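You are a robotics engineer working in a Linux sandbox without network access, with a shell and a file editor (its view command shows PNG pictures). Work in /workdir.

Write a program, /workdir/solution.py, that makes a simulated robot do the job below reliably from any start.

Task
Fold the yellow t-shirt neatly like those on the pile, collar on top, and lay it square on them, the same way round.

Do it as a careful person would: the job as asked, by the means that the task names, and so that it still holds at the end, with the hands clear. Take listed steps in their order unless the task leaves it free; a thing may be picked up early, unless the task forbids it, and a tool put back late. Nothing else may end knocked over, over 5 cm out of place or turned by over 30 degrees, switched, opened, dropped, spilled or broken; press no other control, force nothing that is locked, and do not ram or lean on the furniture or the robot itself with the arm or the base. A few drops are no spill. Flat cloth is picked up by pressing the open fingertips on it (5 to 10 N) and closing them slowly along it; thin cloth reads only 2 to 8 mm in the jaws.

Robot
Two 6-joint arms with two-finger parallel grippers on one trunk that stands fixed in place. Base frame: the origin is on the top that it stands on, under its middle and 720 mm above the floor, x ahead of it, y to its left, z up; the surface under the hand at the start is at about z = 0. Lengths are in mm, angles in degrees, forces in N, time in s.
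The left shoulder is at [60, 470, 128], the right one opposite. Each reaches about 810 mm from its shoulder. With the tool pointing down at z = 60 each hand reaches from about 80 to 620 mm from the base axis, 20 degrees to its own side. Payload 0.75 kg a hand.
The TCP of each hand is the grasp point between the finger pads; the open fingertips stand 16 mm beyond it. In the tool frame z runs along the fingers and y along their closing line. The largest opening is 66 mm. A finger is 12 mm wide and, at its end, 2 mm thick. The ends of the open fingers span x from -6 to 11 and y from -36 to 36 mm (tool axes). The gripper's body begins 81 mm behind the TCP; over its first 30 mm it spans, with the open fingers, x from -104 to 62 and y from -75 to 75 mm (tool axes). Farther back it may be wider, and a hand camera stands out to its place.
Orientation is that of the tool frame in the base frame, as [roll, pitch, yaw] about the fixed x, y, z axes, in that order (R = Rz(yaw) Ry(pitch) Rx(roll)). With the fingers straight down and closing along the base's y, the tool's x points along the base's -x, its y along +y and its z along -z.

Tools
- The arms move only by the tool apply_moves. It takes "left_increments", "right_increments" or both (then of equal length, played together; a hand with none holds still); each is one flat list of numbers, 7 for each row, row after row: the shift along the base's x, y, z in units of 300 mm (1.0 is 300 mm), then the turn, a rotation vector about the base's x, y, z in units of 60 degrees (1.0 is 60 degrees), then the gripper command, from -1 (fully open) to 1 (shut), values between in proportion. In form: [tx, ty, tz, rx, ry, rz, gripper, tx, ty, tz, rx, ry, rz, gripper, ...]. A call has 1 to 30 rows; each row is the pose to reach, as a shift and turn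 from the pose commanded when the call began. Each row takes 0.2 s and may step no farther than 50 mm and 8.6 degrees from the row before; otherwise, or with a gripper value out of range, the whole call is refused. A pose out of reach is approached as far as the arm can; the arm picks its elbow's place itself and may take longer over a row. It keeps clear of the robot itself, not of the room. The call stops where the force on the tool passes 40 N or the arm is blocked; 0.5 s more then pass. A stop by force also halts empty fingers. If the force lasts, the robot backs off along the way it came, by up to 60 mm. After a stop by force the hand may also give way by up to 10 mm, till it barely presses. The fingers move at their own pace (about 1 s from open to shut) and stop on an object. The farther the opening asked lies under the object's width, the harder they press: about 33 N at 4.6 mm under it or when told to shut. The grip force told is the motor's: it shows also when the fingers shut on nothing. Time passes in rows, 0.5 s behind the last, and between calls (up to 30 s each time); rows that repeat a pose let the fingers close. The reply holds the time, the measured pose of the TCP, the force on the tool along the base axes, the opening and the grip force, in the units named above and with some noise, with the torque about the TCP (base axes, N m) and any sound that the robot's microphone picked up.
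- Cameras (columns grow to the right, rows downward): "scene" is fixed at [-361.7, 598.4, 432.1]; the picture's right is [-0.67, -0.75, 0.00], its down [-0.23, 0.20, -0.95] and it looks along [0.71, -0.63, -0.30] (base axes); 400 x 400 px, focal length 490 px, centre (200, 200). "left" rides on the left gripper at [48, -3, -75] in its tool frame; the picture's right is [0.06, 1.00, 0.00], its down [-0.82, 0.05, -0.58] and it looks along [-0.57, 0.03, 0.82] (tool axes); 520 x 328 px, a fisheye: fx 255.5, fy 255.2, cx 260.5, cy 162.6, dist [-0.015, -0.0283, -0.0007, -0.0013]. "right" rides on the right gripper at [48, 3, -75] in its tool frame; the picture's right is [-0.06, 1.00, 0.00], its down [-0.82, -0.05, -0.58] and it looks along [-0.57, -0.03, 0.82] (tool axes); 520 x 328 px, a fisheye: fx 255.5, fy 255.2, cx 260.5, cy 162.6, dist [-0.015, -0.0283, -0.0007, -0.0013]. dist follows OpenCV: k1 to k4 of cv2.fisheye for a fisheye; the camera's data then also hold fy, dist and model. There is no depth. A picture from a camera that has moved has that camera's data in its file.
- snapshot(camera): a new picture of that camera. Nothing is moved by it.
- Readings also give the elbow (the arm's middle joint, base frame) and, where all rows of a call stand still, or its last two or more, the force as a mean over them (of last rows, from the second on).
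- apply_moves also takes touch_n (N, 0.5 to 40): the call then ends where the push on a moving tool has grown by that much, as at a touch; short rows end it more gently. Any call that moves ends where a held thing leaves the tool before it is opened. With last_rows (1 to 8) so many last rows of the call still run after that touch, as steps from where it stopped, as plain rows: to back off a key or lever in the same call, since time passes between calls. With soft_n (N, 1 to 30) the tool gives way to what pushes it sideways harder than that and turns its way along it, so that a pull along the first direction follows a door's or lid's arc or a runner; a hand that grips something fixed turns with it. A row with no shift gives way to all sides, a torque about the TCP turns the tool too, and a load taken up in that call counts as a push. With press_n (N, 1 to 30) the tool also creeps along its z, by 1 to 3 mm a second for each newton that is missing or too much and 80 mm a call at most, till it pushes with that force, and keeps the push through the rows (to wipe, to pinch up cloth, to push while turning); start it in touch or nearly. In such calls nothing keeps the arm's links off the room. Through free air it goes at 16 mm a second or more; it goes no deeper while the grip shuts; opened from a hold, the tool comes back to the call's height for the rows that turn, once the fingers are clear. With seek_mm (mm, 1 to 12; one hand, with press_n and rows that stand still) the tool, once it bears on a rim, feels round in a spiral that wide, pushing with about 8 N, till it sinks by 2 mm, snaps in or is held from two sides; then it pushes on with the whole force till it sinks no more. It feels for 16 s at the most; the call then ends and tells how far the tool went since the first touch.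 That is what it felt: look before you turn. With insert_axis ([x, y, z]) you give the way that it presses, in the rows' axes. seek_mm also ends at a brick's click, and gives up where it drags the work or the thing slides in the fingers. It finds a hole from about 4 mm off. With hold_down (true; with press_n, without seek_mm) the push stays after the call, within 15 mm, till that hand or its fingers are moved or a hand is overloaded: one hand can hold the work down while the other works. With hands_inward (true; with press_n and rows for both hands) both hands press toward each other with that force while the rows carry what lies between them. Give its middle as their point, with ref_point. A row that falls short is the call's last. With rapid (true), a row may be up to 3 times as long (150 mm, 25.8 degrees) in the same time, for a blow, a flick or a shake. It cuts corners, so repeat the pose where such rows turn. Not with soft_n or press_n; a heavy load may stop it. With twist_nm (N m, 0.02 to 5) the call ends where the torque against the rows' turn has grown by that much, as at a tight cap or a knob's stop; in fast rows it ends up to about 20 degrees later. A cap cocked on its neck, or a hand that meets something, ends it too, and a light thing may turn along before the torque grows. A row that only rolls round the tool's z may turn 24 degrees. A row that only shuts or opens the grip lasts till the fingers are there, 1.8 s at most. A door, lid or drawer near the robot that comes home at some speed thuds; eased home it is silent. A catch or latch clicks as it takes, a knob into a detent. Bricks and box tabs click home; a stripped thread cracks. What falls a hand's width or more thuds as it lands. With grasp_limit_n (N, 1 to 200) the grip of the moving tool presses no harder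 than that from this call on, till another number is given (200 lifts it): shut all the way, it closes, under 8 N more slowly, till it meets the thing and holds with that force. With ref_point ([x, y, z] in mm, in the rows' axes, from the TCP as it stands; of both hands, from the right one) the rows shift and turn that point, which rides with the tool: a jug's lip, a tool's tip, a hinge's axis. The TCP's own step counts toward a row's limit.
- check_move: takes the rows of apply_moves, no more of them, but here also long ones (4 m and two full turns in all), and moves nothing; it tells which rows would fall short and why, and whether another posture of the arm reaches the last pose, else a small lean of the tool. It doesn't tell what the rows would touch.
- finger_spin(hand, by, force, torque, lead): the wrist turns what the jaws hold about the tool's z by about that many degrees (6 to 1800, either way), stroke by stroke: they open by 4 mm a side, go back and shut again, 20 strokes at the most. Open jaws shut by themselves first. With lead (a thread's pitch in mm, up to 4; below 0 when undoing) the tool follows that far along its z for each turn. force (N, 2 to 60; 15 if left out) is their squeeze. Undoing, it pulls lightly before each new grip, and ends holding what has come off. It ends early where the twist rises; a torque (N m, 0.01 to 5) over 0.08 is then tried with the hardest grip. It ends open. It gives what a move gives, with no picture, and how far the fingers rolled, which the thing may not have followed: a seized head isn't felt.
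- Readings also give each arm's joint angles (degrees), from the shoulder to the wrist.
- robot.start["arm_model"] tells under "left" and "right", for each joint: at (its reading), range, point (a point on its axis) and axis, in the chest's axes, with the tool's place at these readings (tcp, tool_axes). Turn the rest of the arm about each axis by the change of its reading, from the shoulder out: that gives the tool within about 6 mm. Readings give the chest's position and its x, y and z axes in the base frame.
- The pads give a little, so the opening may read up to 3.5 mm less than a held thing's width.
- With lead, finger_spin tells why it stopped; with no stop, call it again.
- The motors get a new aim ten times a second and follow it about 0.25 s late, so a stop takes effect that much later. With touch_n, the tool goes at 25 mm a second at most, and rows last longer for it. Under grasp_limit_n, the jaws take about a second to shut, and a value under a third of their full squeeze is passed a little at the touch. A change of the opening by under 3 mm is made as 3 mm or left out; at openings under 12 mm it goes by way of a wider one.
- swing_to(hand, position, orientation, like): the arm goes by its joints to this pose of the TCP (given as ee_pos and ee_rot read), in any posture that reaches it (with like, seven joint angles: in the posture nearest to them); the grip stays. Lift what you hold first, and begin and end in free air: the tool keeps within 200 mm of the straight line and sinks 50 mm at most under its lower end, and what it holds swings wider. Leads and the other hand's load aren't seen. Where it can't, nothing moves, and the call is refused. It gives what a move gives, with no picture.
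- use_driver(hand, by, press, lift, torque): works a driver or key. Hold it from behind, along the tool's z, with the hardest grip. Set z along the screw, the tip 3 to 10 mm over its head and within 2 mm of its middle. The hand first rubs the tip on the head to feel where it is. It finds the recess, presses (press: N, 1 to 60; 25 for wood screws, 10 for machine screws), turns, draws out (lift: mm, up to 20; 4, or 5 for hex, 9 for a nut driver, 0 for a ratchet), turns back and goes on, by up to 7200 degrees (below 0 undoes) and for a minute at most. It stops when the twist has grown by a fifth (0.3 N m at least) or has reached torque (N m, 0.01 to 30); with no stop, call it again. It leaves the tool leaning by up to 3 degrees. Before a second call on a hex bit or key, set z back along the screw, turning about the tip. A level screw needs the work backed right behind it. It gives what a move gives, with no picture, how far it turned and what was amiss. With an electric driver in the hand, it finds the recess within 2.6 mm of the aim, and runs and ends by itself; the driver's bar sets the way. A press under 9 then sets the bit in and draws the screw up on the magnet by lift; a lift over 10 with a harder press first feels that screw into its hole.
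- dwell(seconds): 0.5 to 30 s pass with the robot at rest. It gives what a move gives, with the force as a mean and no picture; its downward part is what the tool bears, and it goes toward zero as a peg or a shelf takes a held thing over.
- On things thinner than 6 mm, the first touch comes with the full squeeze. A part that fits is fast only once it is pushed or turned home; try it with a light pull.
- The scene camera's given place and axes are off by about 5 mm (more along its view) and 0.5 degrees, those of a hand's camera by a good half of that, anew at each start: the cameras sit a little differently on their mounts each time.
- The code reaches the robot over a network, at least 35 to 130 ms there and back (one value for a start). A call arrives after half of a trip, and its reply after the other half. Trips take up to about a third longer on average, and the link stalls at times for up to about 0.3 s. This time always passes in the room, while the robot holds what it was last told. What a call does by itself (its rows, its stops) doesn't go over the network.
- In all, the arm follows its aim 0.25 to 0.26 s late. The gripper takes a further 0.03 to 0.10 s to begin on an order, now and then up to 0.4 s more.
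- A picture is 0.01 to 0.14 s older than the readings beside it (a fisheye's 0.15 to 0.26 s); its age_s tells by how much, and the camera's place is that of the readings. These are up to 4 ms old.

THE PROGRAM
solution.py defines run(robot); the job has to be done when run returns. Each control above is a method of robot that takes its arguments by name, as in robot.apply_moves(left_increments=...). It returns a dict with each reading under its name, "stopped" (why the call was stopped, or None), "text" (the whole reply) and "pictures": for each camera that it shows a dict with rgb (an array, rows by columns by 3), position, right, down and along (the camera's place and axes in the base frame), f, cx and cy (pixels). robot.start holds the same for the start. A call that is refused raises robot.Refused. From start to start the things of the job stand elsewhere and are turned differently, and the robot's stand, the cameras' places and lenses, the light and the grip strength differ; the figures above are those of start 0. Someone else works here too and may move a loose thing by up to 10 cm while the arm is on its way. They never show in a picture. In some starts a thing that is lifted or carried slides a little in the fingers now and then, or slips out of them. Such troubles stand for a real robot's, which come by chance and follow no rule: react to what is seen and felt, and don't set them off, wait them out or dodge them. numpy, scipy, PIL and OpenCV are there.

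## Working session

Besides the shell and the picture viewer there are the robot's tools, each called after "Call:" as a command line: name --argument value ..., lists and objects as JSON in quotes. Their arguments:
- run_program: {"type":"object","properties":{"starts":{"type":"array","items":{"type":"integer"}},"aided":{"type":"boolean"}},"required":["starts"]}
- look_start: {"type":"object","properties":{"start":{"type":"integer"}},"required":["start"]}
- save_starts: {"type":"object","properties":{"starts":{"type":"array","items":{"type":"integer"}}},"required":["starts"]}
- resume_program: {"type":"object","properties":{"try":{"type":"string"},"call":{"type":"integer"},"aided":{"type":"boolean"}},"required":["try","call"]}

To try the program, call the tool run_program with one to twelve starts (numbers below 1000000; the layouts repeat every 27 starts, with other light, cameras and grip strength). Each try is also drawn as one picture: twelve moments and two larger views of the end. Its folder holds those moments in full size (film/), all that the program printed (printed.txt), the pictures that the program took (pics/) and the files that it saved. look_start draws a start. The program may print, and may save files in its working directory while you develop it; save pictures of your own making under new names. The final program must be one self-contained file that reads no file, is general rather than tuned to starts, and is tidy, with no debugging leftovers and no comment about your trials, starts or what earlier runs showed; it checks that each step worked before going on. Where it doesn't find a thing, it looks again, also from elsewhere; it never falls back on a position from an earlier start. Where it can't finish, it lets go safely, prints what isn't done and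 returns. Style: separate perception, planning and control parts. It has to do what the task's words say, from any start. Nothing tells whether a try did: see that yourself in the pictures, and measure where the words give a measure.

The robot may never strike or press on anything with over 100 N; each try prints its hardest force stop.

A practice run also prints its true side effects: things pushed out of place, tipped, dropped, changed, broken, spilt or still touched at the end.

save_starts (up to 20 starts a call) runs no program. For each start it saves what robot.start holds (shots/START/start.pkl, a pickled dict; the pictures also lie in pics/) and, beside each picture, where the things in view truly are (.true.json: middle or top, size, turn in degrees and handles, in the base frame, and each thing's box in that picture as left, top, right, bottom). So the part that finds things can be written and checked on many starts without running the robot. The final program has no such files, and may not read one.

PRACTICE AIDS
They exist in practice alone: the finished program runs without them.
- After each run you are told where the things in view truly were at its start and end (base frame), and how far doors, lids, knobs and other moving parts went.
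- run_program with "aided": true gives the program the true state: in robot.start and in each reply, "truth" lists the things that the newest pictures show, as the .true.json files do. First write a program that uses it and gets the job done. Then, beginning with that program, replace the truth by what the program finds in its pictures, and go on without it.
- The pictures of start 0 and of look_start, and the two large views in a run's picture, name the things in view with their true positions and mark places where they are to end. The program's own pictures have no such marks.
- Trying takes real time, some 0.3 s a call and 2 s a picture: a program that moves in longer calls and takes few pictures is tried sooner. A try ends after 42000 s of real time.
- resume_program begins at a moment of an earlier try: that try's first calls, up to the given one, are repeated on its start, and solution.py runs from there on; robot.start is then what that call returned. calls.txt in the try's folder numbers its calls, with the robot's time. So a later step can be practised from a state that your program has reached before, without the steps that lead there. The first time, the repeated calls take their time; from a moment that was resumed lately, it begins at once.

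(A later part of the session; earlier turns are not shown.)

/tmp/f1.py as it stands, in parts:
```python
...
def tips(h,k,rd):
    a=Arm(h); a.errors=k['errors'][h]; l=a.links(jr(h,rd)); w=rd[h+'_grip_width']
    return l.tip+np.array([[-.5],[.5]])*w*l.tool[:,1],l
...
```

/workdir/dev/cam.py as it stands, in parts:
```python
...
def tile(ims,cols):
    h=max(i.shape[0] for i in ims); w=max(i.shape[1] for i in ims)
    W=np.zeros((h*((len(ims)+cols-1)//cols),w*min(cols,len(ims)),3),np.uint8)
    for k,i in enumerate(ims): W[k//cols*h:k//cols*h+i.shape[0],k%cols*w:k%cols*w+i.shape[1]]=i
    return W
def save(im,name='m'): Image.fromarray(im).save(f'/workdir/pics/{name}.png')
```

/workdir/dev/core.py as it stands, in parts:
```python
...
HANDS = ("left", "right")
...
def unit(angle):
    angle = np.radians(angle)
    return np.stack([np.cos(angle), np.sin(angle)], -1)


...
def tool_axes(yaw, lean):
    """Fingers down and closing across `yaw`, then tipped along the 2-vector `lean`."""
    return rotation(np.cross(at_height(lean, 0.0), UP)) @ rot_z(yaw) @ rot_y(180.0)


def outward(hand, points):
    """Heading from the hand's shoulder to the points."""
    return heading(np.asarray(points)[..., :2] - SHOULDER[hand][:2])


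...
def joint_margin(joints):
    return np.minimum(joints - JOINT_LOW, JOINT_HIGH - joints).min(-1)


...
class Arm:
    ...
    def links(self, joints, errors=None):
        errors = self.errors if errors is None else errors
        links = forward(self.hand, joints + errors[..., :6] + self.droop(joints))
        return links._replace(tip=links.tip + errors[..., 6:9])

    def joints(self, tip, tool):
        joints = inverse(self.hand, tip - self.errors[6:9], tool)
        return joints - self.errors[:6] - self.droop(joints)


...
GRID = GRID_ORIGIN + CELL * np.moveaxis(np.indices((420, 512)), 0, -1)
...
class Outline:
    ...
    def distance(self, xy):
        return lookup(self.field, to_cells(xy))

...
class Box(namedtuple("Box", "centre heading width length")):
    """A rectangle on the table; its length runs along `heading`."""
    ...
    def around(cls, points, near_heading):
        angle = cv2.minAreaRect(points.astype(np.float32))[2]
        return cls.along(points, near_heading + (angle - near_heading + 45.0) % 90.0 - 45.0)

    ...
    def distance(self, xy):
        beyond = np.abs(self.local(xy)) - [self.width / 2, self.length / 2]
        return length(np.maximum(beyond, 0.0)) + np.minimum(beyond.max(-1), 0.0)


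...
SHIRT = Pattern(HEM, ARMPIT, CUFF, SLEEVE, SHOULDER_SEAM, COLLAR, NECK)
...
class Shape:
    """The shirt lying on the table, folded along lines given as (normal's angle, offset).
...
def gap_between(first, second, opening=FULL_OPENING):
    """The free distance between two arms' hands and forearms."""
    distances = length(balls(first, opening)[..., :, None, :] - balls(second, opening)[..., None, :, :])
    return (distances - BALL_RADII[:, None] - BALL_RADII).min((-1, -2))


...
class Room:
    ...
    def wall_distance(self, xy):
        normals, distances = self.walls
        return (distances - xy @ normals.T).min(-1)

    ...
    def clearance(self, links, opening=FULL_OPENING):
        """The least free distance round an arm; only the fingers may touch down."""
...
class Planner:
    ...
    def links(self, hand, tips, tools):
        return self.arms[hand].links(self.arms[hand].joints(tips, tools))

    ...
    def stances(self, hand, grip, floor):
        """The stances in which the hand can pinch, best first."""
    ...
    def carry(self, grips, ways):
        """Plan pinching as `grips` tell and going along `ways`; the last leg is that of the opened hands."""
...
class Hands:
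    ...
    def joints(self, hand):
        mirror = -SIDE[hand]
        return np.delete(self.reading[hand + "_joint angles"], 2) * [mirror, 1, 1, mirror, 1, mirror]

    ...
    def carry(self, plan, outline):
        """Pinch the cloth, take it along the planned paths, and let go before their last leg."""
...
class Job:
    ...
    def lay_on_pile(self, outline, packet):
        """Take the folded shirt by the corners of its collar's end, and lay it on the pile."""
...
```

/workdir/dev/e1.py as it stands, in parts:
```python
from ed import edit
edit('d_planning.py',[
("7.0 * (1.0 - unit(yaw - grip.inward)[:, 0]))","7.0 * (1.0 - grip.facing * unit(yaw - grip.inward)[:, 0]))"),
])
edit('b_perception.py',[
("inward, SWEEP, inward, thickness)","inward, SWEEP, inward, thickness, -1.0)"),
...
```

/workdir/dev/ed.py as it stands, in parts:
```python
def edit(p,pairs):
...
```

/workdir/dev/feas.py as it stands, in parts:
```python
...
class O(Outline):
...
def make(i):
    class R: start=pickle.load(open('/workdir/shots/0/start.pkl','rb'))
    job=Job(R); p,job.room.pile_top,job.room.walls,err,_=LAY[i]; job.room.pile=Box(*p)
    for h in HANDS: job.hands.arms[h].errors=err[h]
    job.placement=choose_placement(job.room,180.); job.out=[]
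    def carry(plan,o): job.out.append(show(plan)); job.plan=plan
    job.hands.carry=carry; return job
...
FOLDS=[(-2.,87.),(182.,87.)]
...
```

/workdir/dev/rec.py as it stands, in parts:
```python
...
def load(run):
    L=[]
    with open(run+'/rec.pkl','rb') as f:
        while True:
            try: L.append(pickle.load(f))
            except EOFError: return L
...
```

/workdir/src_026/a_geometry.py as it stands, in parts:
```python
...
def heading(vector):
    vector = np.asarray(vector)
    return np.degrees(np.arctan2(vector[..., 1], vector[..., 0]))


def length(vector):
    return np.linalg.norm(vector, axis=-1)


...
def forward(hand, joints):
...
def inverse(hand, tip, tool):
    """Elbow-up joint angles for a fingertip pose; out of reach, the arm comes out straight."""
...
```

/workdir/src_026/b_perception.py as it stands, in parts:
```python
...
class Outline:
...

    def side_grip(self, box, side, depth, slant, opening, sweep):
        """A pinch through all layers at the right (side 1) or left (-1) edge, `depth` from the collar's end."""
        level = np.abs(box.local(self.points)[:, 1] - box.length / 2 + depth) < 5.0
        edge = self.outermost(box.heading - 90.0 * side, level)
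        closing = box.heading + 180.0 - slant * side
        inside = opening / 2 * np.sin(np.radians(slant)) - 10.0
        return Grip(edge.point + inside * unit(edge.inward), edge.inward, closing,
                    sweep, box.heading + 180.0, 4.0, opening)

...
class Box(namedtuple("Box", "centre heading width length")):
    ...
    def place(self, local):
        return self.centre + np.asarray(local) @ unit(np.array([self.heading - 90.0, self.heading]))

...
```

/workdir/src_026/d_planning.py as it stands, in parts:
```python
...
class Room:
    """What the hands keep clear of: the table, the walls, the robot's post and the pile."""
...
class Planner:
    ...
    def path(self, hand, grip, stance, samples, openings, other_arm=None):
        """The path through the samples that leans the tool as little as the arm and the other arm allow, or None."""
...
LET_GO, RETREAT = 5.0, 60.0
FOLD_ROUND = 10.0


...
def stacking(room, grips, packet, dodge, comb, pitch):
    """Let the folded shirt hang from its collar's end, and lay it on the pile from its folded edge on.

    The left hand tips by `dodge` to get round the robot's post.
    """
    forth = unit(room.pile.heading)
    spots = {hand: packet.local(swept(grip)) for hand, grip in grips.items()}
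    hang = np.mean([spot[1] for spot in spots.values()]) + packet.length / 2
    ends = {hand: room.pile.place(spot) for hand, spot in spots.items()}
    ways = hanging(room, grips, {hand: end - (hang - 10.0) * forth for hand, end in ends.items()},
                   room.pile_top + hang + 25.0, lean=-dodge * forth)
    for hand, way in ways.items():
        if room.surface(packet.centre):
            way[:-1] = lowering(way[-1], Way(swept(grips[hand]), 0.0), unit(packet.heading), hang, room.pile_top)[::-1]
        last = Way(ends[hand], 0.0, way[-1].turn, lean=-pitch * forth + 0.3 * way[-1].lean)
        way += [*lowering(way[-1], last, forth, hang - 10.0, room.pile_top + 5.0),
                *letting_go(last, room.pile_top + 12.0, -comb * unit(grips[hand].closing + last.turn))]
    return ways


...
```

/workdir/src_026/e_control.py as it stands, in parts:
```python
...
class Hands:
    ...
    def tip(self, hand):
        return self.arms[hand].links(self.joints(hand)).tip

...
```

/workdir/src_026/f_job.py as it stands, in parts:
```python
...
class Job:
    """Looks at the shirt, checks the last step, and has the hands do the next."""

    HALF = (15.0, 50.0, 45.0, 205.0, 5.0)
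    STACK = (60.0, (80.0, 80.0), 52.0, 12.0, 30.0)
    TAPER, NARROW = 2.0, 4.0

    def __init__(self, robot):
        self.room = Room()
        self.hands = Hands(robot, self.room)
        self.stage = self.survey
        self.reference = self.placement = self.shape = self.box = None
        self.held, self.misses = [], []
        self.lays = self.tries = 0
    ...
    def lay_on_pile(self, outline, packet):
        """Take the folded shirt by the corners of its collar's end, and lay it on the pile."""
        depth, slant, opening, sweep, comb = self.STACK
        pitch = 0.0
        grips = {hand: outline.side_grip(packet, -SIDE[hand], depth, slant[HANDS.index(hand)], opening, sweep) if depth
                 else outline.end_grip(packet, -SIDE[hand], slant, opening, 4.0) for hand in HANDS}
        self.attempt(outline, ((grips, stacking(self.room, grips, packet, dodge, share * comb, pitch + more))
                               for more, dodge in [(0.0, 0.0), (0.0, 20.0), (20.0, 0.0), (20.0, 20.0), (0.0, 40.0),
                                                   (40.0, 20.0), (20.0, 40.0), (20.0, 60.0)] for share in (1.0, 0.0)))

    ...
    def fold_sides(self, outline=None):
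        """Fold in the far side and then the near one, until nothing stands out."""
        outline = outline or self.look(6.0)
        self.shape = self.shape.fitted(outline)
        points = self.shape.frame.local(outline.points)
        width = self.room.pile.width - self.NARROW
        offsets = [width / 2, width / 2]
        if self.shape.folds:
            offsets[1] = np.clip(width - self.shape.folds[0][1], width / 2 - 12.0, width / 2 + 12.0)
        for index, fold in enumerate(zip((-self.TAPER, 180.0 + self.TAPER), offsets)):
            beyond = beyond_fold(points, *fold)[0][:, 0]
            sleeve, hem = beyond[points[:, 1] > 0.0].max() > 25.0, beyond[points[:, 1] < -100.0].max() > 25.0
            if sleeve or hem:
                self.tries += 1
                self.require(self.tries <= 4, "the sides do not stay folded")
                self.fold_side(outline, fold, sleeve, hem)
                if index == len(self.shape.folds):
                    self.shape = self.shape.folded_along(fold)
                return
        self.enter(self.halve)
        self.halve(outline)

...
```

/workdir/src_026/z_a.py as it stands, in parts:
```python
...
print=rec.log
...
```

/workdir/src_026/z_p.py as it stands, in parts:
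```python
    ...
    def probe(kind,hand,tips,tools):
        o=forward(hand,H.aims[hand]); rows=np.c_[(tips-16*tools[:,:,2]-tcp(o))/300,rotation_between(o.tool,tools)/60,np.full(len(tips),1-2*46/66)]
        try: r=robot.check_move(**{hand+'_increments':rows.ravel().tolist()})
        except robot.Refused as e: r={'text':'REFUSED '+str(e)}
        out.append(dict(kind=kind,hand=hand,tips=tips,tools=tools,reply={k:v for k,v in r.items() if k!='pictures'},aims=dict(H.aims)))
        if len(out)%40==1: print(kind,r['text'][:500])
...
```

View /workdir/pics/a.png

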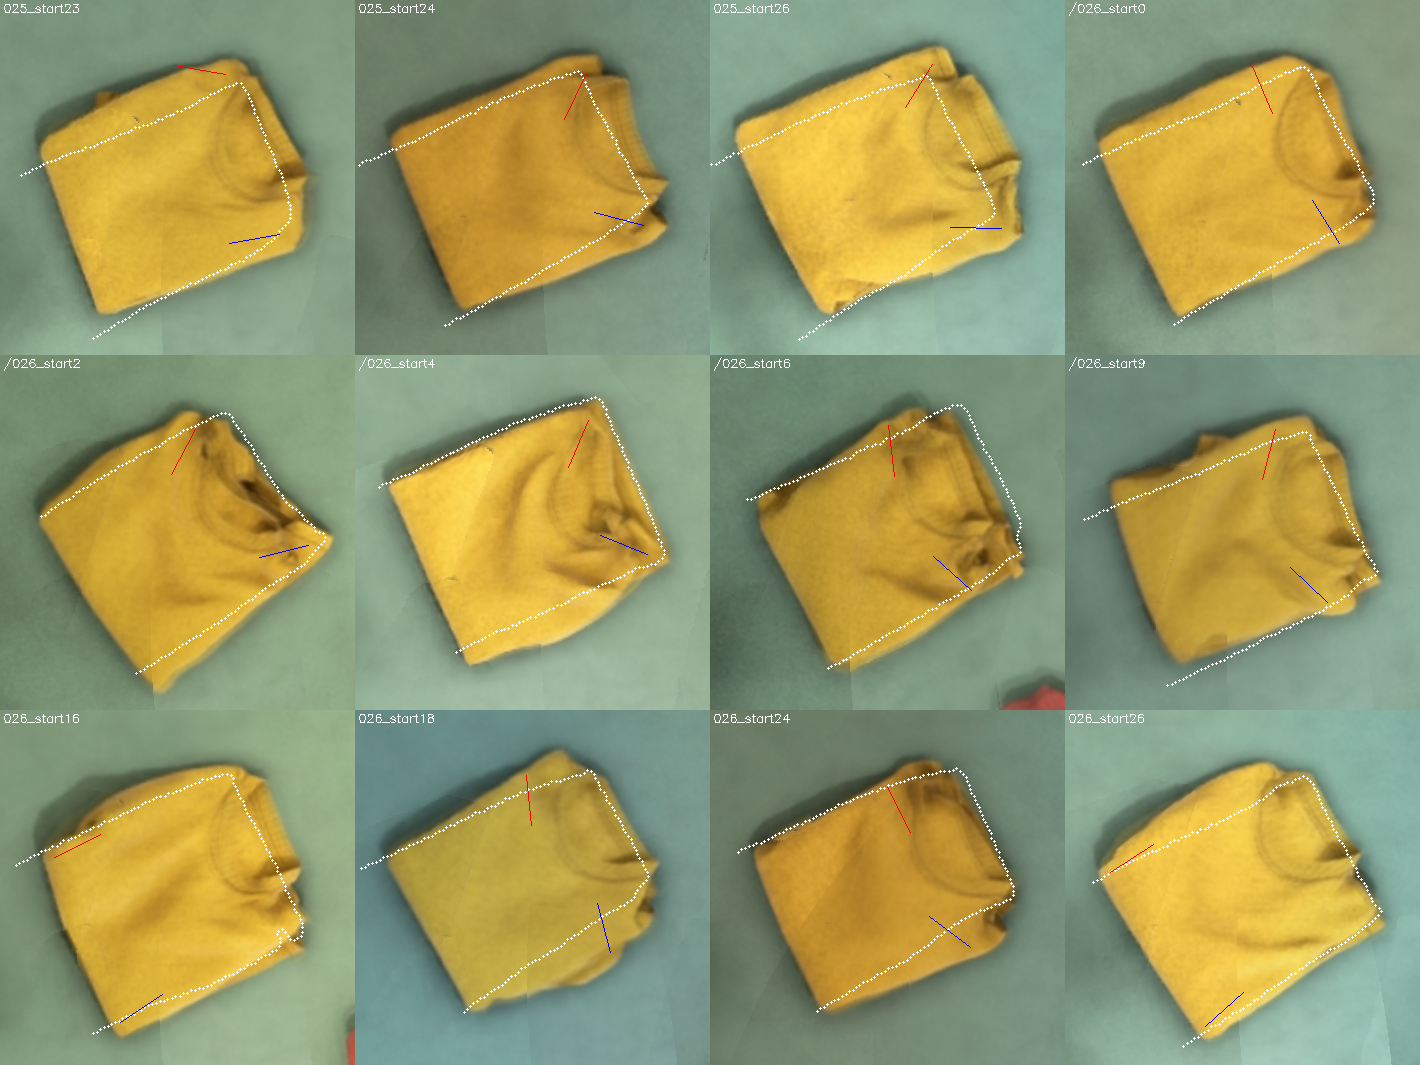

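```bash
cd /workdir; cat dev/feas.py; cat dev/feas2.py; cat dev/dry.py; wc -l dev/sim.py; cat dev/lg.sh
```

```text
import sys,pickle,time; sys.path.insert(0,'/workdir/dev')
from core import *
LAY=pickle.load(open('/workdir/dev/layouts.pkl','rb'))
class O(Outline):
    def __init__(s,mask): s.mask=mask; s.field=CELL*signed_distance(mask); s.points=resample(border(mask),4.); s.centre=GRID[mask].mean(0)
def show(plan):
    d=''
    for h,p in plan.paths.items():
        ln=np.degrees(np.arccos(np.clip(-p.tools[:,2,2],-1,1))); sk=wrap(2*(heading(p.tools[0][:,1])-plan.grips[h].closing))/2
        d+=f' {h[0]} sk{sk:3.0f} lean {ln[0]:2.0f}/{ln[plan.rests[1]]:2.0f}/{ln[plan.rests[-2]]:2.0f}'
    return d
def make(i):
    class R: start=pickle.load(open('/workdir/shots/0/start.pkl','rb'))
    job=Job(R); p,job.room.pile_top,job.room.walls,err,_=LAY[i]; job.room.pile=Box(*p)
    for h in HANDS: job.hands.arms[h].errors=err[h]
    job.placement=choose_placement(job.room,180.); job.out=[]
    def carry(plan,o): job.out.append(show(plan)); job.plan=plan
    job.hands.carry=carry; return job
def tryit(job,f,*a):
    t=time.time()
    try: f(*a)
    except Unreachable: job.out.append(' UNREACHABLE'.ljust(45))
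    job.out[-1]+=f' {time.time()-t:2.0f}s'
FOLDS=[(-2.,87.),(182.,87.)]
def chain(i,half=None,stack=None,shift=(0,-5)):
    job=make(i); f=job.placement.frame
    if half: job.HALF=half
    if stack: job.STACK=stack
    o=O(Shape(f.place(shift),f.heading,FOLDS).distance(GRID,SHIRT)<0); tryit(job,job.fold_half,o,o.long_box(f.heading))
    drawn=job.HALF[3]-SAG; g=Shape(f.place(np.add(shift,[0,drawn-8])),f.heading,FOLDS+[(90.,-6.)])
    o=O(g.distance(GRID,SHIRT)<0); tryit(job,job.lay_on_pile,o,Box.around(o.points,f.heading-180))
    return f'{i:2d}'+' |'.join(job.out)
if __name__=='__main__':
    from multiprocessing import Pool
    L=eval(sys.argv[1]); a=eval(sys.argv[2]) if len(sys.argv)>2 else ()
    with Pool(2) as P:
        for s in P.starmap(chain,[(i,*a) for i in L]): print(s)
import sys; sys.path.insert(0,'/workdir/dev')
import core,rec,builtins
rec.log=builtins.print; rec.dump=lambda x:None
exec(open('/workdir/src/z_a.py').read(),core.__dict__)
core.print=lambda *a:None if a[0] in('STEP','  shift',' strip',' packet') else builtins.print(*a)
import feas; from feas import *
import types
def chain(i):
    feas.Job=core.Dev; job=make(i); job.hands.robot=types.SimpleNamespace(n=0,t0=0,tag=''); job.setup(i); f=job.placement.frame; shift=(0,-5)
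    o=O(Shape(f.place(shift),f.heading,FOLDS).distance(GRID,SHIRT)<0); tryit(job,job.fold_half,o,o.long_box(f.heading))
    if job.HALF[3]:
        g=Shape(f.place(np.add(shift,[0,110])),f.heading,FOLDS+[(90.,-6.)])
        o=O(g.distance(GRID,SHIRT)<0); tryit(job,job.lay_on_pile,o,Box.around(o.points,f.heading-180))
    return f'{i:2d}'+' |'.join(job.out)
if __name__=='__main__':
    from multiprocessing import Pool
    with Pool(2) as P:
        for s in P.map(chain,eval(sys.argv[1]) if len(sys.argv)>1 else list(core.VARIANTS)): print(s)
from sim import *
from t1 import mosaic,px
import traceback,rec,os,builtins
rec.log=builtins.print; rec.dump=lambda x:None
os.makedirs('/workdir/locks',exist_ok=True)
exec(open('/workdir/src/z_a.py').read(),core.__dict__)
core.print=lambda *a:None if a[0] in('STEP','  shift') else builtins.print(*a)
def dry(i,noise=(8,8,2),pics=None):
    R=Sim(i); rng=np.random.default_rng(i); R.n=0; R.t0=time.time(); R.Y=None; R.tag=''
    job=core.Dev(R); carry=job.hands.carry; T=[time.time()]
    def c(plan,outline):
        cpu=time.time()-T[0]; t0,a0=R.t,R.awake; carry(plan,outline); n=R.tag; d=''
        for h,p in plan.paths.items():
            q=job.hands.arms[h].joints(*p); ln=np.degrees(np.arccos(np.clip(-p.tools[:,2,2],-1,1))); sk=wrap(2*(heading(p.tools[0][:,1])-plan.grips[h].closing))/2
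            d+=f' {h[0]} {plan.grips[h].point.round()} skew {sk:.0f} lean {ln[0]:.0f}/{ln.max():.0f}/{ln[plan.rests[-2]]:.0f} top {p.tips[:,2].max():.0f}'
        print(i,n,f'cpu {cpu:.1f} sim {R.t-t0:.1f} awake {R.awake-a0:.1f}',d)
        if pics is not None:
            im=mosaic(outline.views,3)
            for h,p in plan.paths.items():
                col=(255,0,0) if h=='left' else (0,0,255)
                cv2.polylines(im,[np.array([px(x[:2]) for x in p.tips])],False,col)
                for r in plan.rests[:-1]:
                    a=p.tips[r,:2]; y=p.tools[r][:2,1]; x=p.tools[r][:2,0]; cv2.line(im,px(a-23*y),px(a+23*y),(255,255,255),2); cv2.line(im,px(a),px(a+25*x),(0,0,0))
            pics.append(im[30:,60:-60])
        if n=='drag':
            a=plan.paths['left'].tips[-1,:2]; tw=heading(a-[260,-10])
            R.poly=[Box(a,tw,0,0).place(np.array([[0,14],[25,-20],[60,-200],[30,-440],[-50,-430],[-130,-330],[-70,-200],[-25,-20]])*[-1,1])]
        elif n=='lay_by_ends':
            a,b=[plan.paths[h].tips[-1,:2] for h in HANDS]
            R.set_shape(Shape((a+b)/2-[108,0]+rng.normal(size=2)*noise[:2],rng.normal()*noise[2],[(90,100)]))
        elif n=='lay_by_hem':
            p=job.placement; R.shape=Shape(p.frame.centre+rng.normal(size=2)*noise[:2],p.frame.heading+rng.normal()*noise[2]); R.set_shape(R.shape)
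        elif n=='fold_side':
            R.shape=R.shape.folded_along([(-2.,86.),(182.,86.)][len(R.shape.folds)]); R.set_shape(R.shape)
        elif n=='fold_half':
            f=R.shape.frame; R.set_shape(Shape(f.place([0,95]),f.heading,R.shape.folds+[(90.,-10.)]))
        elif n=='lay_on_pile':
            b=R.pile; R.poly=[b.place(np.array([[1,1],[1,-1],[-1,-1],[-1,1]])*[b.width/2,b.length/2])]; R.z=R.top+14; R.neck=b
        T[0]=time.time()
    job.hands.carry=c
    core.script(job,R)
    print(i,'total sim',round(R.t),'awake',round(R.awake))
    return R,job
if __name__=='__main__':
    pics=[]
    for i in sys.argv[1:]: dry(int(i),pics=pics)
    save(tile(pics[:9],3),'a')
68 dev/sim.py
#!/bin/bash
# concise log: lg.sh RUN
for d in $(ls -d /workdir/runs/$1_start* | sort -t t -k3 -n); do echo -n "== ${d##*start}: "; grep -v "^  \[\|^  shift\|^ fold\|^pile" $d/log.txt | cut -c1-110 | awk '/^STEP/{printf "%s(%s) ", $2,$4; next} {gsub(/ +/," "); printf "|%s| ", $0}'; echo; done
```

```bash
cd /workdir; python3 - <<'EOF'
import sys; sys.path.insert(0,'dev')
from ed import edit
edit('b_perception.py',[('def side_grip(self, box, side, depth, slant, opening, sweep):','def side_grip(self, box, side, depth, slant, opening, sweep, thickness):'),
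 ('sweep, box.heading + 180.0, 4.0, opening)','sweep, box.heading + 180.0, thickness, opening)')])
edit('f_job.py',[('STACK = (60.0, (80.0, 80.0), 52.0, 12.0, 30.0)','STACK = (65.0, (80.0, 80.0), 52.0, 15.0, 30.0, 8.0)'),
 ('TAPER, NARROW = 2.0, 4.0','TAPER, NARROW = -1.5, -4.0'),
 ('width / 2 - 12.0, width / 2 + 12.0','width / 2 - 18.0, width / 2 + 18.0'),
 ('depth, slant, opening, sweep, comb = self.STACK','depth, slant, opening, sweep, comb, thickness = self.STACK'),
 ('opening, sweep) if depth','opening, sweep, thickness) if depth')])
edit('d_planning.py',[('ends = {hand: room.pile.place(spot) for hand, spot in spots.items()}','ends = {hand: room.pile.place(spot + [0.0, AHEAD]) for hand, spot in spots.items()}'),
 ('FOLD_ROUND = 10.0','FOLD_ROUND = 10.0\nAHEAD = 12.0')])
EOF
sed -i 's/^FOLDS=.*/FOLDS=[(1.,88.),(179.,88.)]/' dev/feas.py; python3 dev/build.py; cd dev; time python3 feas.py "list(range(27))"
```

```text
 0 l sk  0 lean  3/ 3/15 r sk -1 lean 42/47/38  0s | l sk -2 lean 23/38/14 r sk -1 lean 11/ 8/24  2s
 1 l sk  0 lean  3/ 3/23 r sk -1 lean 42/47/36  0s | l sk -2 lean 23/38/ 9 r sk -1 lean 11/ 8/29  3s
 2 l sk  0 lean  3/ 3/18 r sk -1 lean 42/48/38  0s | UNREACHABLE                                  64s
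 3 l sk  0 lean  3/ 3/23 r sk -1 lean 42/47/36  0s | l sk -2 lean 23/39/19 r sk -1 lean 11/10/16  3s
 4 l sk  0 lean  3/ 3/13 r sk  9 lean 42/48/38  0s | l sk -2 lean 23/39/24 r sk -1 lean 11/ 5/13  3s
 5 l sk  0 lean  3/ 3/16 r sk  9 lean 42/47/36  0s | l sk -2 lean 23/14/13 r sk -1 lean 11/23/24  1s
 6 l sk  0 lean  3/ 3/16 r sk  9 lean 42/48/35  0s | l sk -2 lean 23/19/ 9 r sk -1 lean 11/19/28  2s
 7 l sk  0 lean  3/ 3/13 r sk -1 lean 42/47/39  0s | l sk -2 lean 23/39/33 r sk -1 lean 11/ 2/ 7  5s
 8 l sk  0 lean  3/ 3/13 r sk  9 lean 42/48/37  0s | l sk -2 lean 23/39/28 r sk -1 lean 11/ 7/ 9  3s
 9 l sk  0 lean  3/ 3/16 r sk  9 lean 42/48/37  0s | l sk -2 lean 23/33/23 r sk -1 lean 11/ 4/13  2s
10 l sk  0 lean  3/ 3/15 r sk  9 lean 42/48/37  0s | l sk -2 lean 23/39/14 r sk -1 lean 11/ 3/27  3s
11 l sk  0 lean  3/ 3/23 r sk -1 lean 42/47/36  0s | l sk -2 lean 23/44/19 r sk -1 lean 11/ 9/20  3s
12 l sk  0 lean  3/ 3/15 r sk  9 lean 42/48/38  0s | l sk -2 lean 23/38/28 r sk -1 lean 11/ 5/ 9  3s
13 l sk  0 lean  3/ 3/21 r sk -1 lean 42/47/38  0s | l sk -2 lean 23/23/23 r sk -1 lean 11/14/10  3s
14 l sk  0 lean  3/ 3/23 r sk 19 lean 42/39/23  1s | l sk -2 lean 23/46/19 r sk -1 lean 17/ 9/24 12s
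15 l sk  0 lean  3/ 3/18 r sk -1 lean 42/48/37  0s | l sk -2 lean 29/33/33 r sk  0 lean  9/ 1/ 9  2s
16 l sk  0 lean  3/ 3/23 r sk -1 lean 42/47/36  0s | l sk -2 lean 23/29/14 r sk -1 lean 11/ 6/22  3s
17 l sk  0 lean  3/ 3/15 r sk  9 lean 42/48/38  0s | l sk -2 lean 23/29/33 r sk -1 lean 11/ 9/ 4  3s
18 l sk  0 lean  3/ 3/15 r sk  9 lean 42/48/38  0s | l sk -2 lean 23/34/19 r sk -1 lean 11/ 3/22  3s
19 l sk  0 lean  3/ 3/15 r sk  9 lean 42/48/37  0s | l sk -2 lean 23/34/19 r sk -1 lean 11/ 4/18  3s
20 l sk  0 lean  3/ 3/23 r sk -1 lean 42/47/36  0s | l sk -2 lean 23/27/28 r sk -1 lean 11/10/ 6  8s
21 l sk  0 lean  3/ 3/18 r sk  9 lean 42/47/35  0s | UNREACHABLE                                  55s
22 l sk  0 lean  3/ 3/21 r sk -1 lean 42/47/38  0s | UNREACHABLE                                  43s
23 l sk  0 lean  3/ 3/23 r sk -1 lean 42/47/36  0s | l sk -2 lean 23/44/29 r sk -1 lean 11/12/ 9  3s
24 l sk  0 lean  3/ 3/13 r sk  9 lean 42/48/40  0s | l sk -2 lean 23/28/28 r sk -1 lean 11/ 7/ 9  3s
25 l sk  0 lean  3/ 3/13 r sk  9 lean 42/48/40  0s | l sk -2 lean 23/34/29 r sk -1 lean 11/ 1/ 6  3s
26 l sk  0 lean  3/ 3/13 r sk  9 lean 42/48/37  0s | l sk -2 lean 23/38/10 r sk -1 lean 11/ 7/29  3s
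real	2m52.862s
user	4m3.409s
sys	0m1.603s
```

```bash
cd /workdir; cat > dev/why.py <<'EOF'
from feas import *
import core
def why(i):
    job=make(i); f=job.placement.frame; P=job.hands.planner
    g=Shape(f.place([0,92]),f.heading,FOLDS+[(90.,-6.)]); o=O(g.distance(GRID,SHIRT)<0); b=Box.around(o.points,f.heading-180)
    log=[]; path=P.path
    def spy(hand,grip,stance,samples,openings,other=None):
        r=path(hand,grip,stance,samples,openings,other); log.append((hand,stance,samples,r,other is not None)); return r
    P.path=spy
    def attempt(o,opts):
        grips,ways=next(iter(opts))
        try: P.carry(grips,ways); print('ok')
        except Unreachable: print('unreachable')
        print(i,'wall',job.room.wall_distance(np.array([300.,0]))+300,'pile',job.room.pile[:2],{h:(g.point.round(),len(P.stances(h,g,4.))) for h,g in grips.items()})
        for h in HANDS:
            E=[e for e in log if e[0]==h and not e[4]]; print(h,'paths',len(E),'good',sum(e[3] is not None for e in E),[tuple(np.round(e[1]).astype(int).tolist()) for e in E if e[3] is not None][:5])
            if E and not any(e[3] is not None for e in E):
              for e in E[:3]:
                s=e[2]; st=e[1]; tips=s[:,:3]; radial=unit(outward(h,tips)); tools=tool_axes((st.yaw+s[:,3])[:,None],P.LEANS[:,None]*radial[:,None])
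                q=P.arms[h].joints(tips[:,None],tools); m=joint_margin(q)>0; c=job.room.clearance(P.arms[h].links(q),12.)>0
                print(' ',np.round(st),[(k,tips[k].round().tolist(),int(m[k].sum()),int(c[k].sum())) for k in range(len(s)) if not (m[k]&c[k]).any()][:4])
        good={h:[e for e in log if e[0]==h and e[3] is not None] for h in HANDS}
        if all(good.values()):
            a,b=good['left'][0],good['right'][0]; gap=gap_between(P.links('left',*a[3]),P.links('right',*b[3]),12.); print(' gap',gap.round())
    job.attempt=attempt; job.lay_on_pile(o,b)
for i in eval(sys.argv[1]): why(i)
EOF
cd dev; python3 why.py "[2,21,22]"
```

```text
unreachable
2 wall 717.5 pile (array([ 169.63101198, -217.30155553]), -13.645729064941406) {'left': (array([481.,  58.]), 152), 'right': (array([350., -13.]), 357)}
left paths 11 good 6 [(9, 200, 290, 7), (13, 200, 290, 14), (16, 200, 290, 21), (20, 200, 290, 28), (20, 210, 300, 7)]
right paths 20 good 20 [(6, 40, -50, 0), (8, 40, 130, 0), (9, 40, -50, 7), (9, 40, -50, -7), (12, 40, 130, -7)]
 gap [ 3.  3.  3.  3.  3.  2.  2.  3.  3.  3.  4.  6.  7.  8.  8.  9.  9. 10.
 12. 13. 14. 14. 15. 16. 20. 24. 28. 29. 29. 27. 24. 21. 21. 20. 20. 20.
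 20. 20. 20. 20. 20. 20. 20. 20. 49. 78. 78. 78. 78.]
unreachable
21 wall 630.0 pile (array([  54.67602629, -250.063926  ]), -7.2193145751953125) {'left': (array([450.,  29.]), 148), 'right': (array([312., -26.]), 388)}
left paths 60 good 32 [(13, 190, 280, 14), (16, 190, 280, 21), (20, 190, 280, 28), (20, 200, 290, 7), (22, 180, 270, 14)]
right paths 60 good 0 []
  [  6.  30. -60.   0.] [(50, [101.0, -346.0, 55.0], 20, 0), (51, [101.0, -346.0, 73.0], 20, 0), (52, [101.0, -346.0, 92.0], 18, 0)]
  [  8.  30. 120.   0.] [(50, [101.0, -346.0, 55.0], 20, 0), (51, [101.0, -346.0, 73.0], 20, 0), (52, [101.0, -346.0, 92.0], 18, 0)]
  [  9.  30. -60.   7.] [(50, [101.0, -346.0, 55.0], 20, 0), (51, [101.0, -346.0, 73.0], 20, 0), (52, [101.0, -346.0, 92.0], 18, 0)]
unreachable
22 wall 672.5 pile (array([  73.42274864, -259.03230882]), -6.800376892089844) {'left': (array([470.,  64.]), 176), 'right': (array([342., -11.]), 367)}
left paths 60 good 33 [(9, 198, 288, 7), (13, 198, 288, 14), (16, 198, 288, 21), (18, 188, 278, 7), (20, 198, 288, 28)]
right paths 60 good 0 []
  [  6.  38. -52.   0.] [(49, [123.0, -340.0, 58.0], 20, 0), (50, [124.0, -355.0, 58.0], 20, 0), (51, [124.0, -355.0, 76.0], 19, 0), (52, [124.0, -355.0, 95.0], 18, 0)]
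  [  8.  38. 128.   0.] [(49, [123.0, -340.0, 58.0], 20, 0), (50, [124.0, -355.0, 58.0], 20, 0), (51, [124.0, -355.0, 76.0], 19, 0), (52, [124.0, -355.0, 95.0], 18, 0)]
  [  9.  38. -52.   7.] [(49, [123.0, -340.0, 58.0], 20, 0), (50, [124.0, -355.0, 58.0], 20, 0), (51, [124.0, -355.0, 76.0], 19, 0), (52, [124.0, -355.0, 95.0], 18, 0)]
```

```bash
cd /workdir; ls -d runs/*start2[12] runs/*start7 runs/*start14; cat > /tmp/b1.py <<'EOF'
import sys; sys.path.insert(0,'/workdir/dev')
from rv import *
r=sys.argv[1]
L=rec.load(r); ims=[]
for e in L:
    if e['kind']=='call' and e['name']=='snapshot' and e['args']['camera']=='right': ims.append(np.array(e['reply']['pictures']['right']['rgb']))
save(tile([ims[i] for i in (1,4,5,6)],2),'a')
EOF
python3 /tmp/b1.py $(ls -d runs/*start22 | tail -1)
```

```text
runs/013_start22
runs/013_start7
runs/015_start22
runs/016_start14
runs/016_start21
runs/016_start22
runs/017_start21
runs/017_start22
runs/018_start21
runs/018_start22
runs/019_start21
runs/019_start22
runs/020_start21
runs/020_start22
runs/022_start22
runs/024_start14
runs/024_start7
```

View /workdir/pics/a.png

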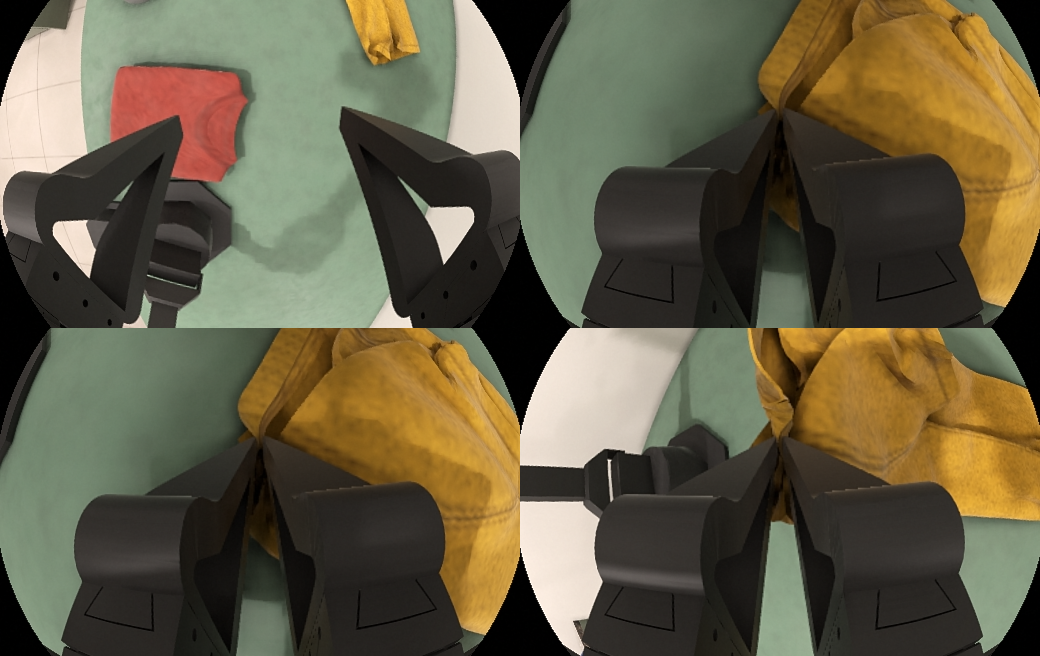

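```bash
cd /workdir; cat src/z_p.py; ls runs/023*; cut -c1-200 runs/023*/log.txt 2>/dev/null | head -40; cut -c1-200 runs/023*/printed.txt | head -40
```

```text
import pickle,time
def run(robot):
    room=Room(); H=Hands(robot,room); H.bend_elbows(); rng=np.random.default_rng(int(robot.start['left_ee_pos'][0]*10)); out=[]; t0=time.time()
    def go(poses):
        H.travel({h:H.arms[h].joints(np.array(p,float),T) for h,(p,T) in poses.items()}); H.anchor()
    def probe(kind,hand,tips,tools):
        o=forward(hand,H.aims[hand]); rows=np.c_[(tips-16*tools[:,:,2]-tcp(o))/300,rotation_between(o.tool,tools)/60,np.full(len(tips),1-2*46/66)]
        try: r=robot.check_move(**{hand+'_increments':rows.ravel().tolist()})
        except robot.Refused as e: r={'text':'REFUSED '+str(e)}
        out.append(dict(kind=kind,hand=hand,tips=tips,tools=tools,reply={k:v for k,v in r.items() if k!='pictures'},aims=dict(H.aims)))
        if len(out)%40==1: print(kind,r['text'][:500])
    for yaw in(0.,90.,180.):
        go({'right':((200,-270,200),tool_axes(yaw,np.zeros(2)))})
        for _ in range(30):
            a=rng.uniform(40,115); z=rng.choice([10,50,55,60,100,150]); T=tool_axes(yaw+rng.uniform(-25,25),rng.uniform(-20,20,2))
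            r=np.linspace(250,76,30); tips=at_height(SHOULDER['right'][:2]+r[:,None]*unit(a),z)
            probe('base','right',tips,np.repeat(T[None],30,0))
    for yaw in(0.,180.,60.):
        go({'left':((200,-100,240),tool_axes(yaw,np.array([0.,-30.])))})
        for _ in range(30):
            y=rng.uniform(-190,-70); z=rng.choice([60,130,200,240]); T=tool_axes(yaw+rng.uniform(-25,25),np.array([rng.uniform(-30,10),-rng.uniform(25,50)]))
            tips=np.c_[np.linspace(120,-112,30),np.full(30,y),np.full(30,z)]
            probe('post','left',tips,np.repeat(T[None],30,0))
    for yr in(0.,180.,90.):
      for yl in(0.,180.,90.):
        go({'right':((250,-160,80),tool_axes(yr,np.array([0.,15.]))),'left':((250,100,80),tool_axes(yl,np.array([0.,-20.])))})
        for _ in range(12):
            T=tool_axes(yl+rng.uniform(-25,25),np.array([rng.uniform(-20,20),-rng.uniform(5,45)]))
            tips=np.c_[np.full(30,250+rng.uniform(-20,20)),np.linspace(50,-124,30),np.full(30,80.)]
            probe('hand','left',tips,np.repeat(T[None],30,0))
    pickle.dump(out,open('probe.pkl','wb')); print(len(out),time.time()-t0)
calls.txt
film
film.png
pics
printed.txt
probe.pkl
solution.py
base right hand would fall short: row 28, 29, 30 (row 28: the arm would meet the robot's body; short by 3.0 mm and 0.0 degrees; no clear posture reaches the last pose from here)
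base right hand would fall short: row 20, 21, 22, 23, 24, 25, 26, 27, 28, 29, 30 (row 20: the arm would meet the robot's body; short by 5.0 mm and 0.0 degrees; no clear posture reaches the last pose f
base right hand would fall short: row 20, 21, 22, 23, 24, 25, 26, 27, 28, 29, 30 (row 20: the arm would meet the robot's body; short by 7.0 mm and 0.0 degrees; no clear posture reaches the last pose f
post left hand would fall short: row 23, 24, 25, 26, 27, 28, 29, 30 (row 23: the arm would meet the robot's body; short by 5.0 mm and 0.0 degrees; another posture of the arm reaches the last pose)
post left hand would fall short: row 11, 12, 13, 14, 15, 16, 17, 18, 19, 20, 21, 22, 23, 24, 25, 26, 27, 28, 29, 30 (row 11: the arm would meet the robot's body; short by 7.0 mm and 0.0 degrees; no cl
hand left hand would fall short: row 30 (row 30: the arm is stretched; short by 4.0 mm and 0.0 degrees; no clear posture reaches the last pose from here; it does with the tool turned by [-14.0, -4.0, 
hand every row is in reach
hand left hand would fall short: row 23, 24, 25, 26, 27, 28, 29, 30 (row 23: the arm would meet the other arm; short by 5.0 mm and 0.0 degrees; no clear posture reaches the last pose from here; it doe
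288 355.4876699447632
```

```bash
cd /workdir; cat > /tmp/p1.py <<'EOF'
import sys,re,pickle; sys.path.insert(0,'/workdir/dev')
from rv import *
out=pickle.load(open(glob.glob('/workdir/runs/023*/probe.pkl')[0],'rb'))
for e in out:
    if e['kind']!='base': continue
    m=re.search(r'row (\d+): (.*?); short by ([\d.]+)',e['reply']['text'])
    if not m or 'body' not in m[2]: continue
    i=int(m[1])-1; T=e['tools'][i]; tip=e['tips'][i]; d=e['tips'][i-1]-tip; tip=tip+d/length(d)*float(m[3])
    if not 40<tip[2]<70: continue
    F=np.array([tip+s*23*T[:,1] for s in(1,-1)]); F=F[F[:,1].argmin()]
    print('tip',tip.round(),'finger',F.round(),'yaw',round(heading(T[:,0])),'z',T[:,2].round(2), 'mine',round(float(Room().clearance(forward('right',inverse('right',tip,T)),46.)),1))
EOF
python3 /tmp/p1.py
```

```text
tip [ 126. -317.   55.] finger [ 127. -339.   50.] yaw -176 z [-0.3  0.2 -0.9] mine -27.1
tip [ 119. -328.   50.] finger [ 122. -350.   54.] yaw -168 z [ 0.2 -0.1 -1. ] mine -17.7
tip [ 143. -347.   60.] finger [ 150. -368.   56.] yaw -161 z [-0.3  0.1 -0.9] mine -19.5
tip [  63. -312.   60.] finger [  63. -335.   60.] yaw 178 z [ 0.2 -0.  -1. ] mine -8.7
tip [ 149. -350.   60.] finger [ 147. -372.   68.] yaw 172 z [-0.2 -0.3 -0.9] mine -18.0
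tip [ 100. -335.   60.] finger [  99. -356.   67.] yaw -177 z [ 0.3 -0.3 -0.9] mine -18.0
tip [ 131. -329.   60.] finger [ 125. -351.   58.] yaw 164 z [ 0.2  0.  -1. ] mine -51.4
tip [ 123. -318.   60.] finger [ 114. -338.   57.] yaw 159 z [-0.2  0.2 -0.9] mine -19.3
tip [   6. -328.   55.] finger [   2. -349.   63.] yaw 166 z [-0.2 -0.3 -0.9] mine -13.7
tip [  99. -318.   55.] finger [  96. -341.   54.] yaw 174 z [-0.   0.1 -1. ] mine -43.6
tip [  89. -305.   60.] finger [  79. -325.   55.] yaw 158 z [-0.2  0.3 -0.9] mine -32.9
tip [ 160. -376.   55.] finger [ 182. -382.   52.] yaw -104 z [-0.2 -0.1 -1. ] mine -18.0
tip [ 168. -368.   55.] finger [ 145. -371.   60.] yaw -79 z [-0.2 -0.3 -0.9] mine -18.0
tip [  15. -321.   60.] finger [  37. -328.   59.] yaw -110 z [ 0.   0.2 -1. ] mine -72.8
tip [  44. -340.   55.] finger [  23. -348.   57.] yaw -68 z [-0.  -0.1 -1. ] mine -35.8
tip [ 162. -352.   50.] finger [ 140. -359.   55.] yaw -72 z [-0.2 -0.  -1. ] mine -18.0
tip [  59. -354.   60.] finger [  81. -356.   56.] yaw -93 z [-0.2 -0.2 -0.9] mine -18.0
tip [  67. -338.   60.] finger [  89. -346.   63.] yaw -108 z [ 0.3  0.3 -0.9] mine -86.7
tip [  13. -337.   55.] finger [  -9. -338.   59.] yaw -89 z [-0.2  0.2 -1. ] mine -116.3
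tip [   2. -341.   50.] finger [ -20. -345.   49.] yaw -81 z [ 0.   0.2 -1. ] mine -66.0
tip [ 102. -351.   55.] finger [  79. -353.   61.] yaw -79 z [-0.2 -0.3 -0.9] mine -15.5
tip [ 158. -368.   50.] finger [ 180. -369.   48.] yaw -91 z [-0.1 -0.3 -1. ] mine -21.1
tip [  39. -331.   55.] finger [  17. -339.   55.] yaw -68 z [-0.1  0.2 -1. ] mine -100.4
tip [  69. -341.   60.] finger [  48. -346.   53.] yaw -80 z [ 0.3 -0.1 -0.9] mine -15.3
tip [  67. -328.   50.] finger [  45. -333.   49.] yaw -77 z [ 0.   0.2 -1. ] mine -92.2
tip [  97. -307.   55.] finger [  77. -316.   48.] yaw -65 z [ 0.2  0.2 -0.9] mine -71.6
tip [ 130. -362.   50.] finger [ 153. -364.   48.] yaw -95 z [-0.1 -0.  -1. ] mine -25.2
tip [ 177. -361.   60.] finger [ 154. -366.   59.] yaw -78 z [ 0.1 -0.1 -1. ] mine -18.0
tip [ 103. -356.   55.] finger [ 126. -357.   56.] yaw -93 z [ 0.  -0.3 -0.9] mine -18.0
tip [   6. -336.   50.] finger [  28. -337.   57.] yaw -86 z [ 0.3  0.2 -0.9] mine -22.0
tip [ 117. -299.   50.] finger [ 114. -321.   42.] yaw -7 z [ 0.1  0.3 -0.9] mine -73.3
tip [  39. -313.   60.] finger [  30. -335.   62.] yaw -23 z [-0.  -0.1 -1. ] mine -14.6
tip [  75. -318.   55.] finger [  68. -340.   56.] yaw -18 z [-0.2 -0.  -1. ] mine -18.4
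tip [  46. -283.   50.] finger [  44. -304.   42.] yaw -6 z [ 0.2  0.3 -0.9] mine -41.0
tip [  71. -315.   50.] finger [  68. -338.   52.] yaw -7 z [-0.  -0.1 -1. ] mine -12.6
tip [ 133. -329.   55.] finger [ 126. -351.   54.] yaw -18 z [ 0.3 -0.  -1. ] mine -31.8
tip [ 155. -340.   55.] finger [ 156. -362.   50.] yaw 6 z [-0.3  0.2 -0.9] mine -27.0
tip [ 114. -323.   60.] finger [ 104. -344.   58.] yaw -26 z [ 0.2  0.  -1. ] mine -45.1
tip [  -5. -320.   50.] finger [  -8. -343.   53.] yaw -9 z [-0.1 -0.1 -1. ] mine -14.3
tip [  20. -283.   50.] finger [  26. -304.   42.] yaw 18 z [-0.2  0.3 -0.9] mine -56.5
tip [  84. -329.   60.] finger [  91. -351.   60.] yaw 17 z [-0.2 -0.1 -1. ] mine -16.6
tip [  -4. -325.   60.] finger [  -2. -348.   64.] yaw 4 z [-0.1 -0.2 -1. ] mine -13.1
tip [  64. -312.   60.] finger [  72. -334.   60.] yaw 19 z [ 0.1  0.  -1. ] mine -43.0
tip [  52. -293.   60.] finger [  46. -315.   55.] yaw -14 z [-0.2  0.3 -0.9] mine -67.9
```

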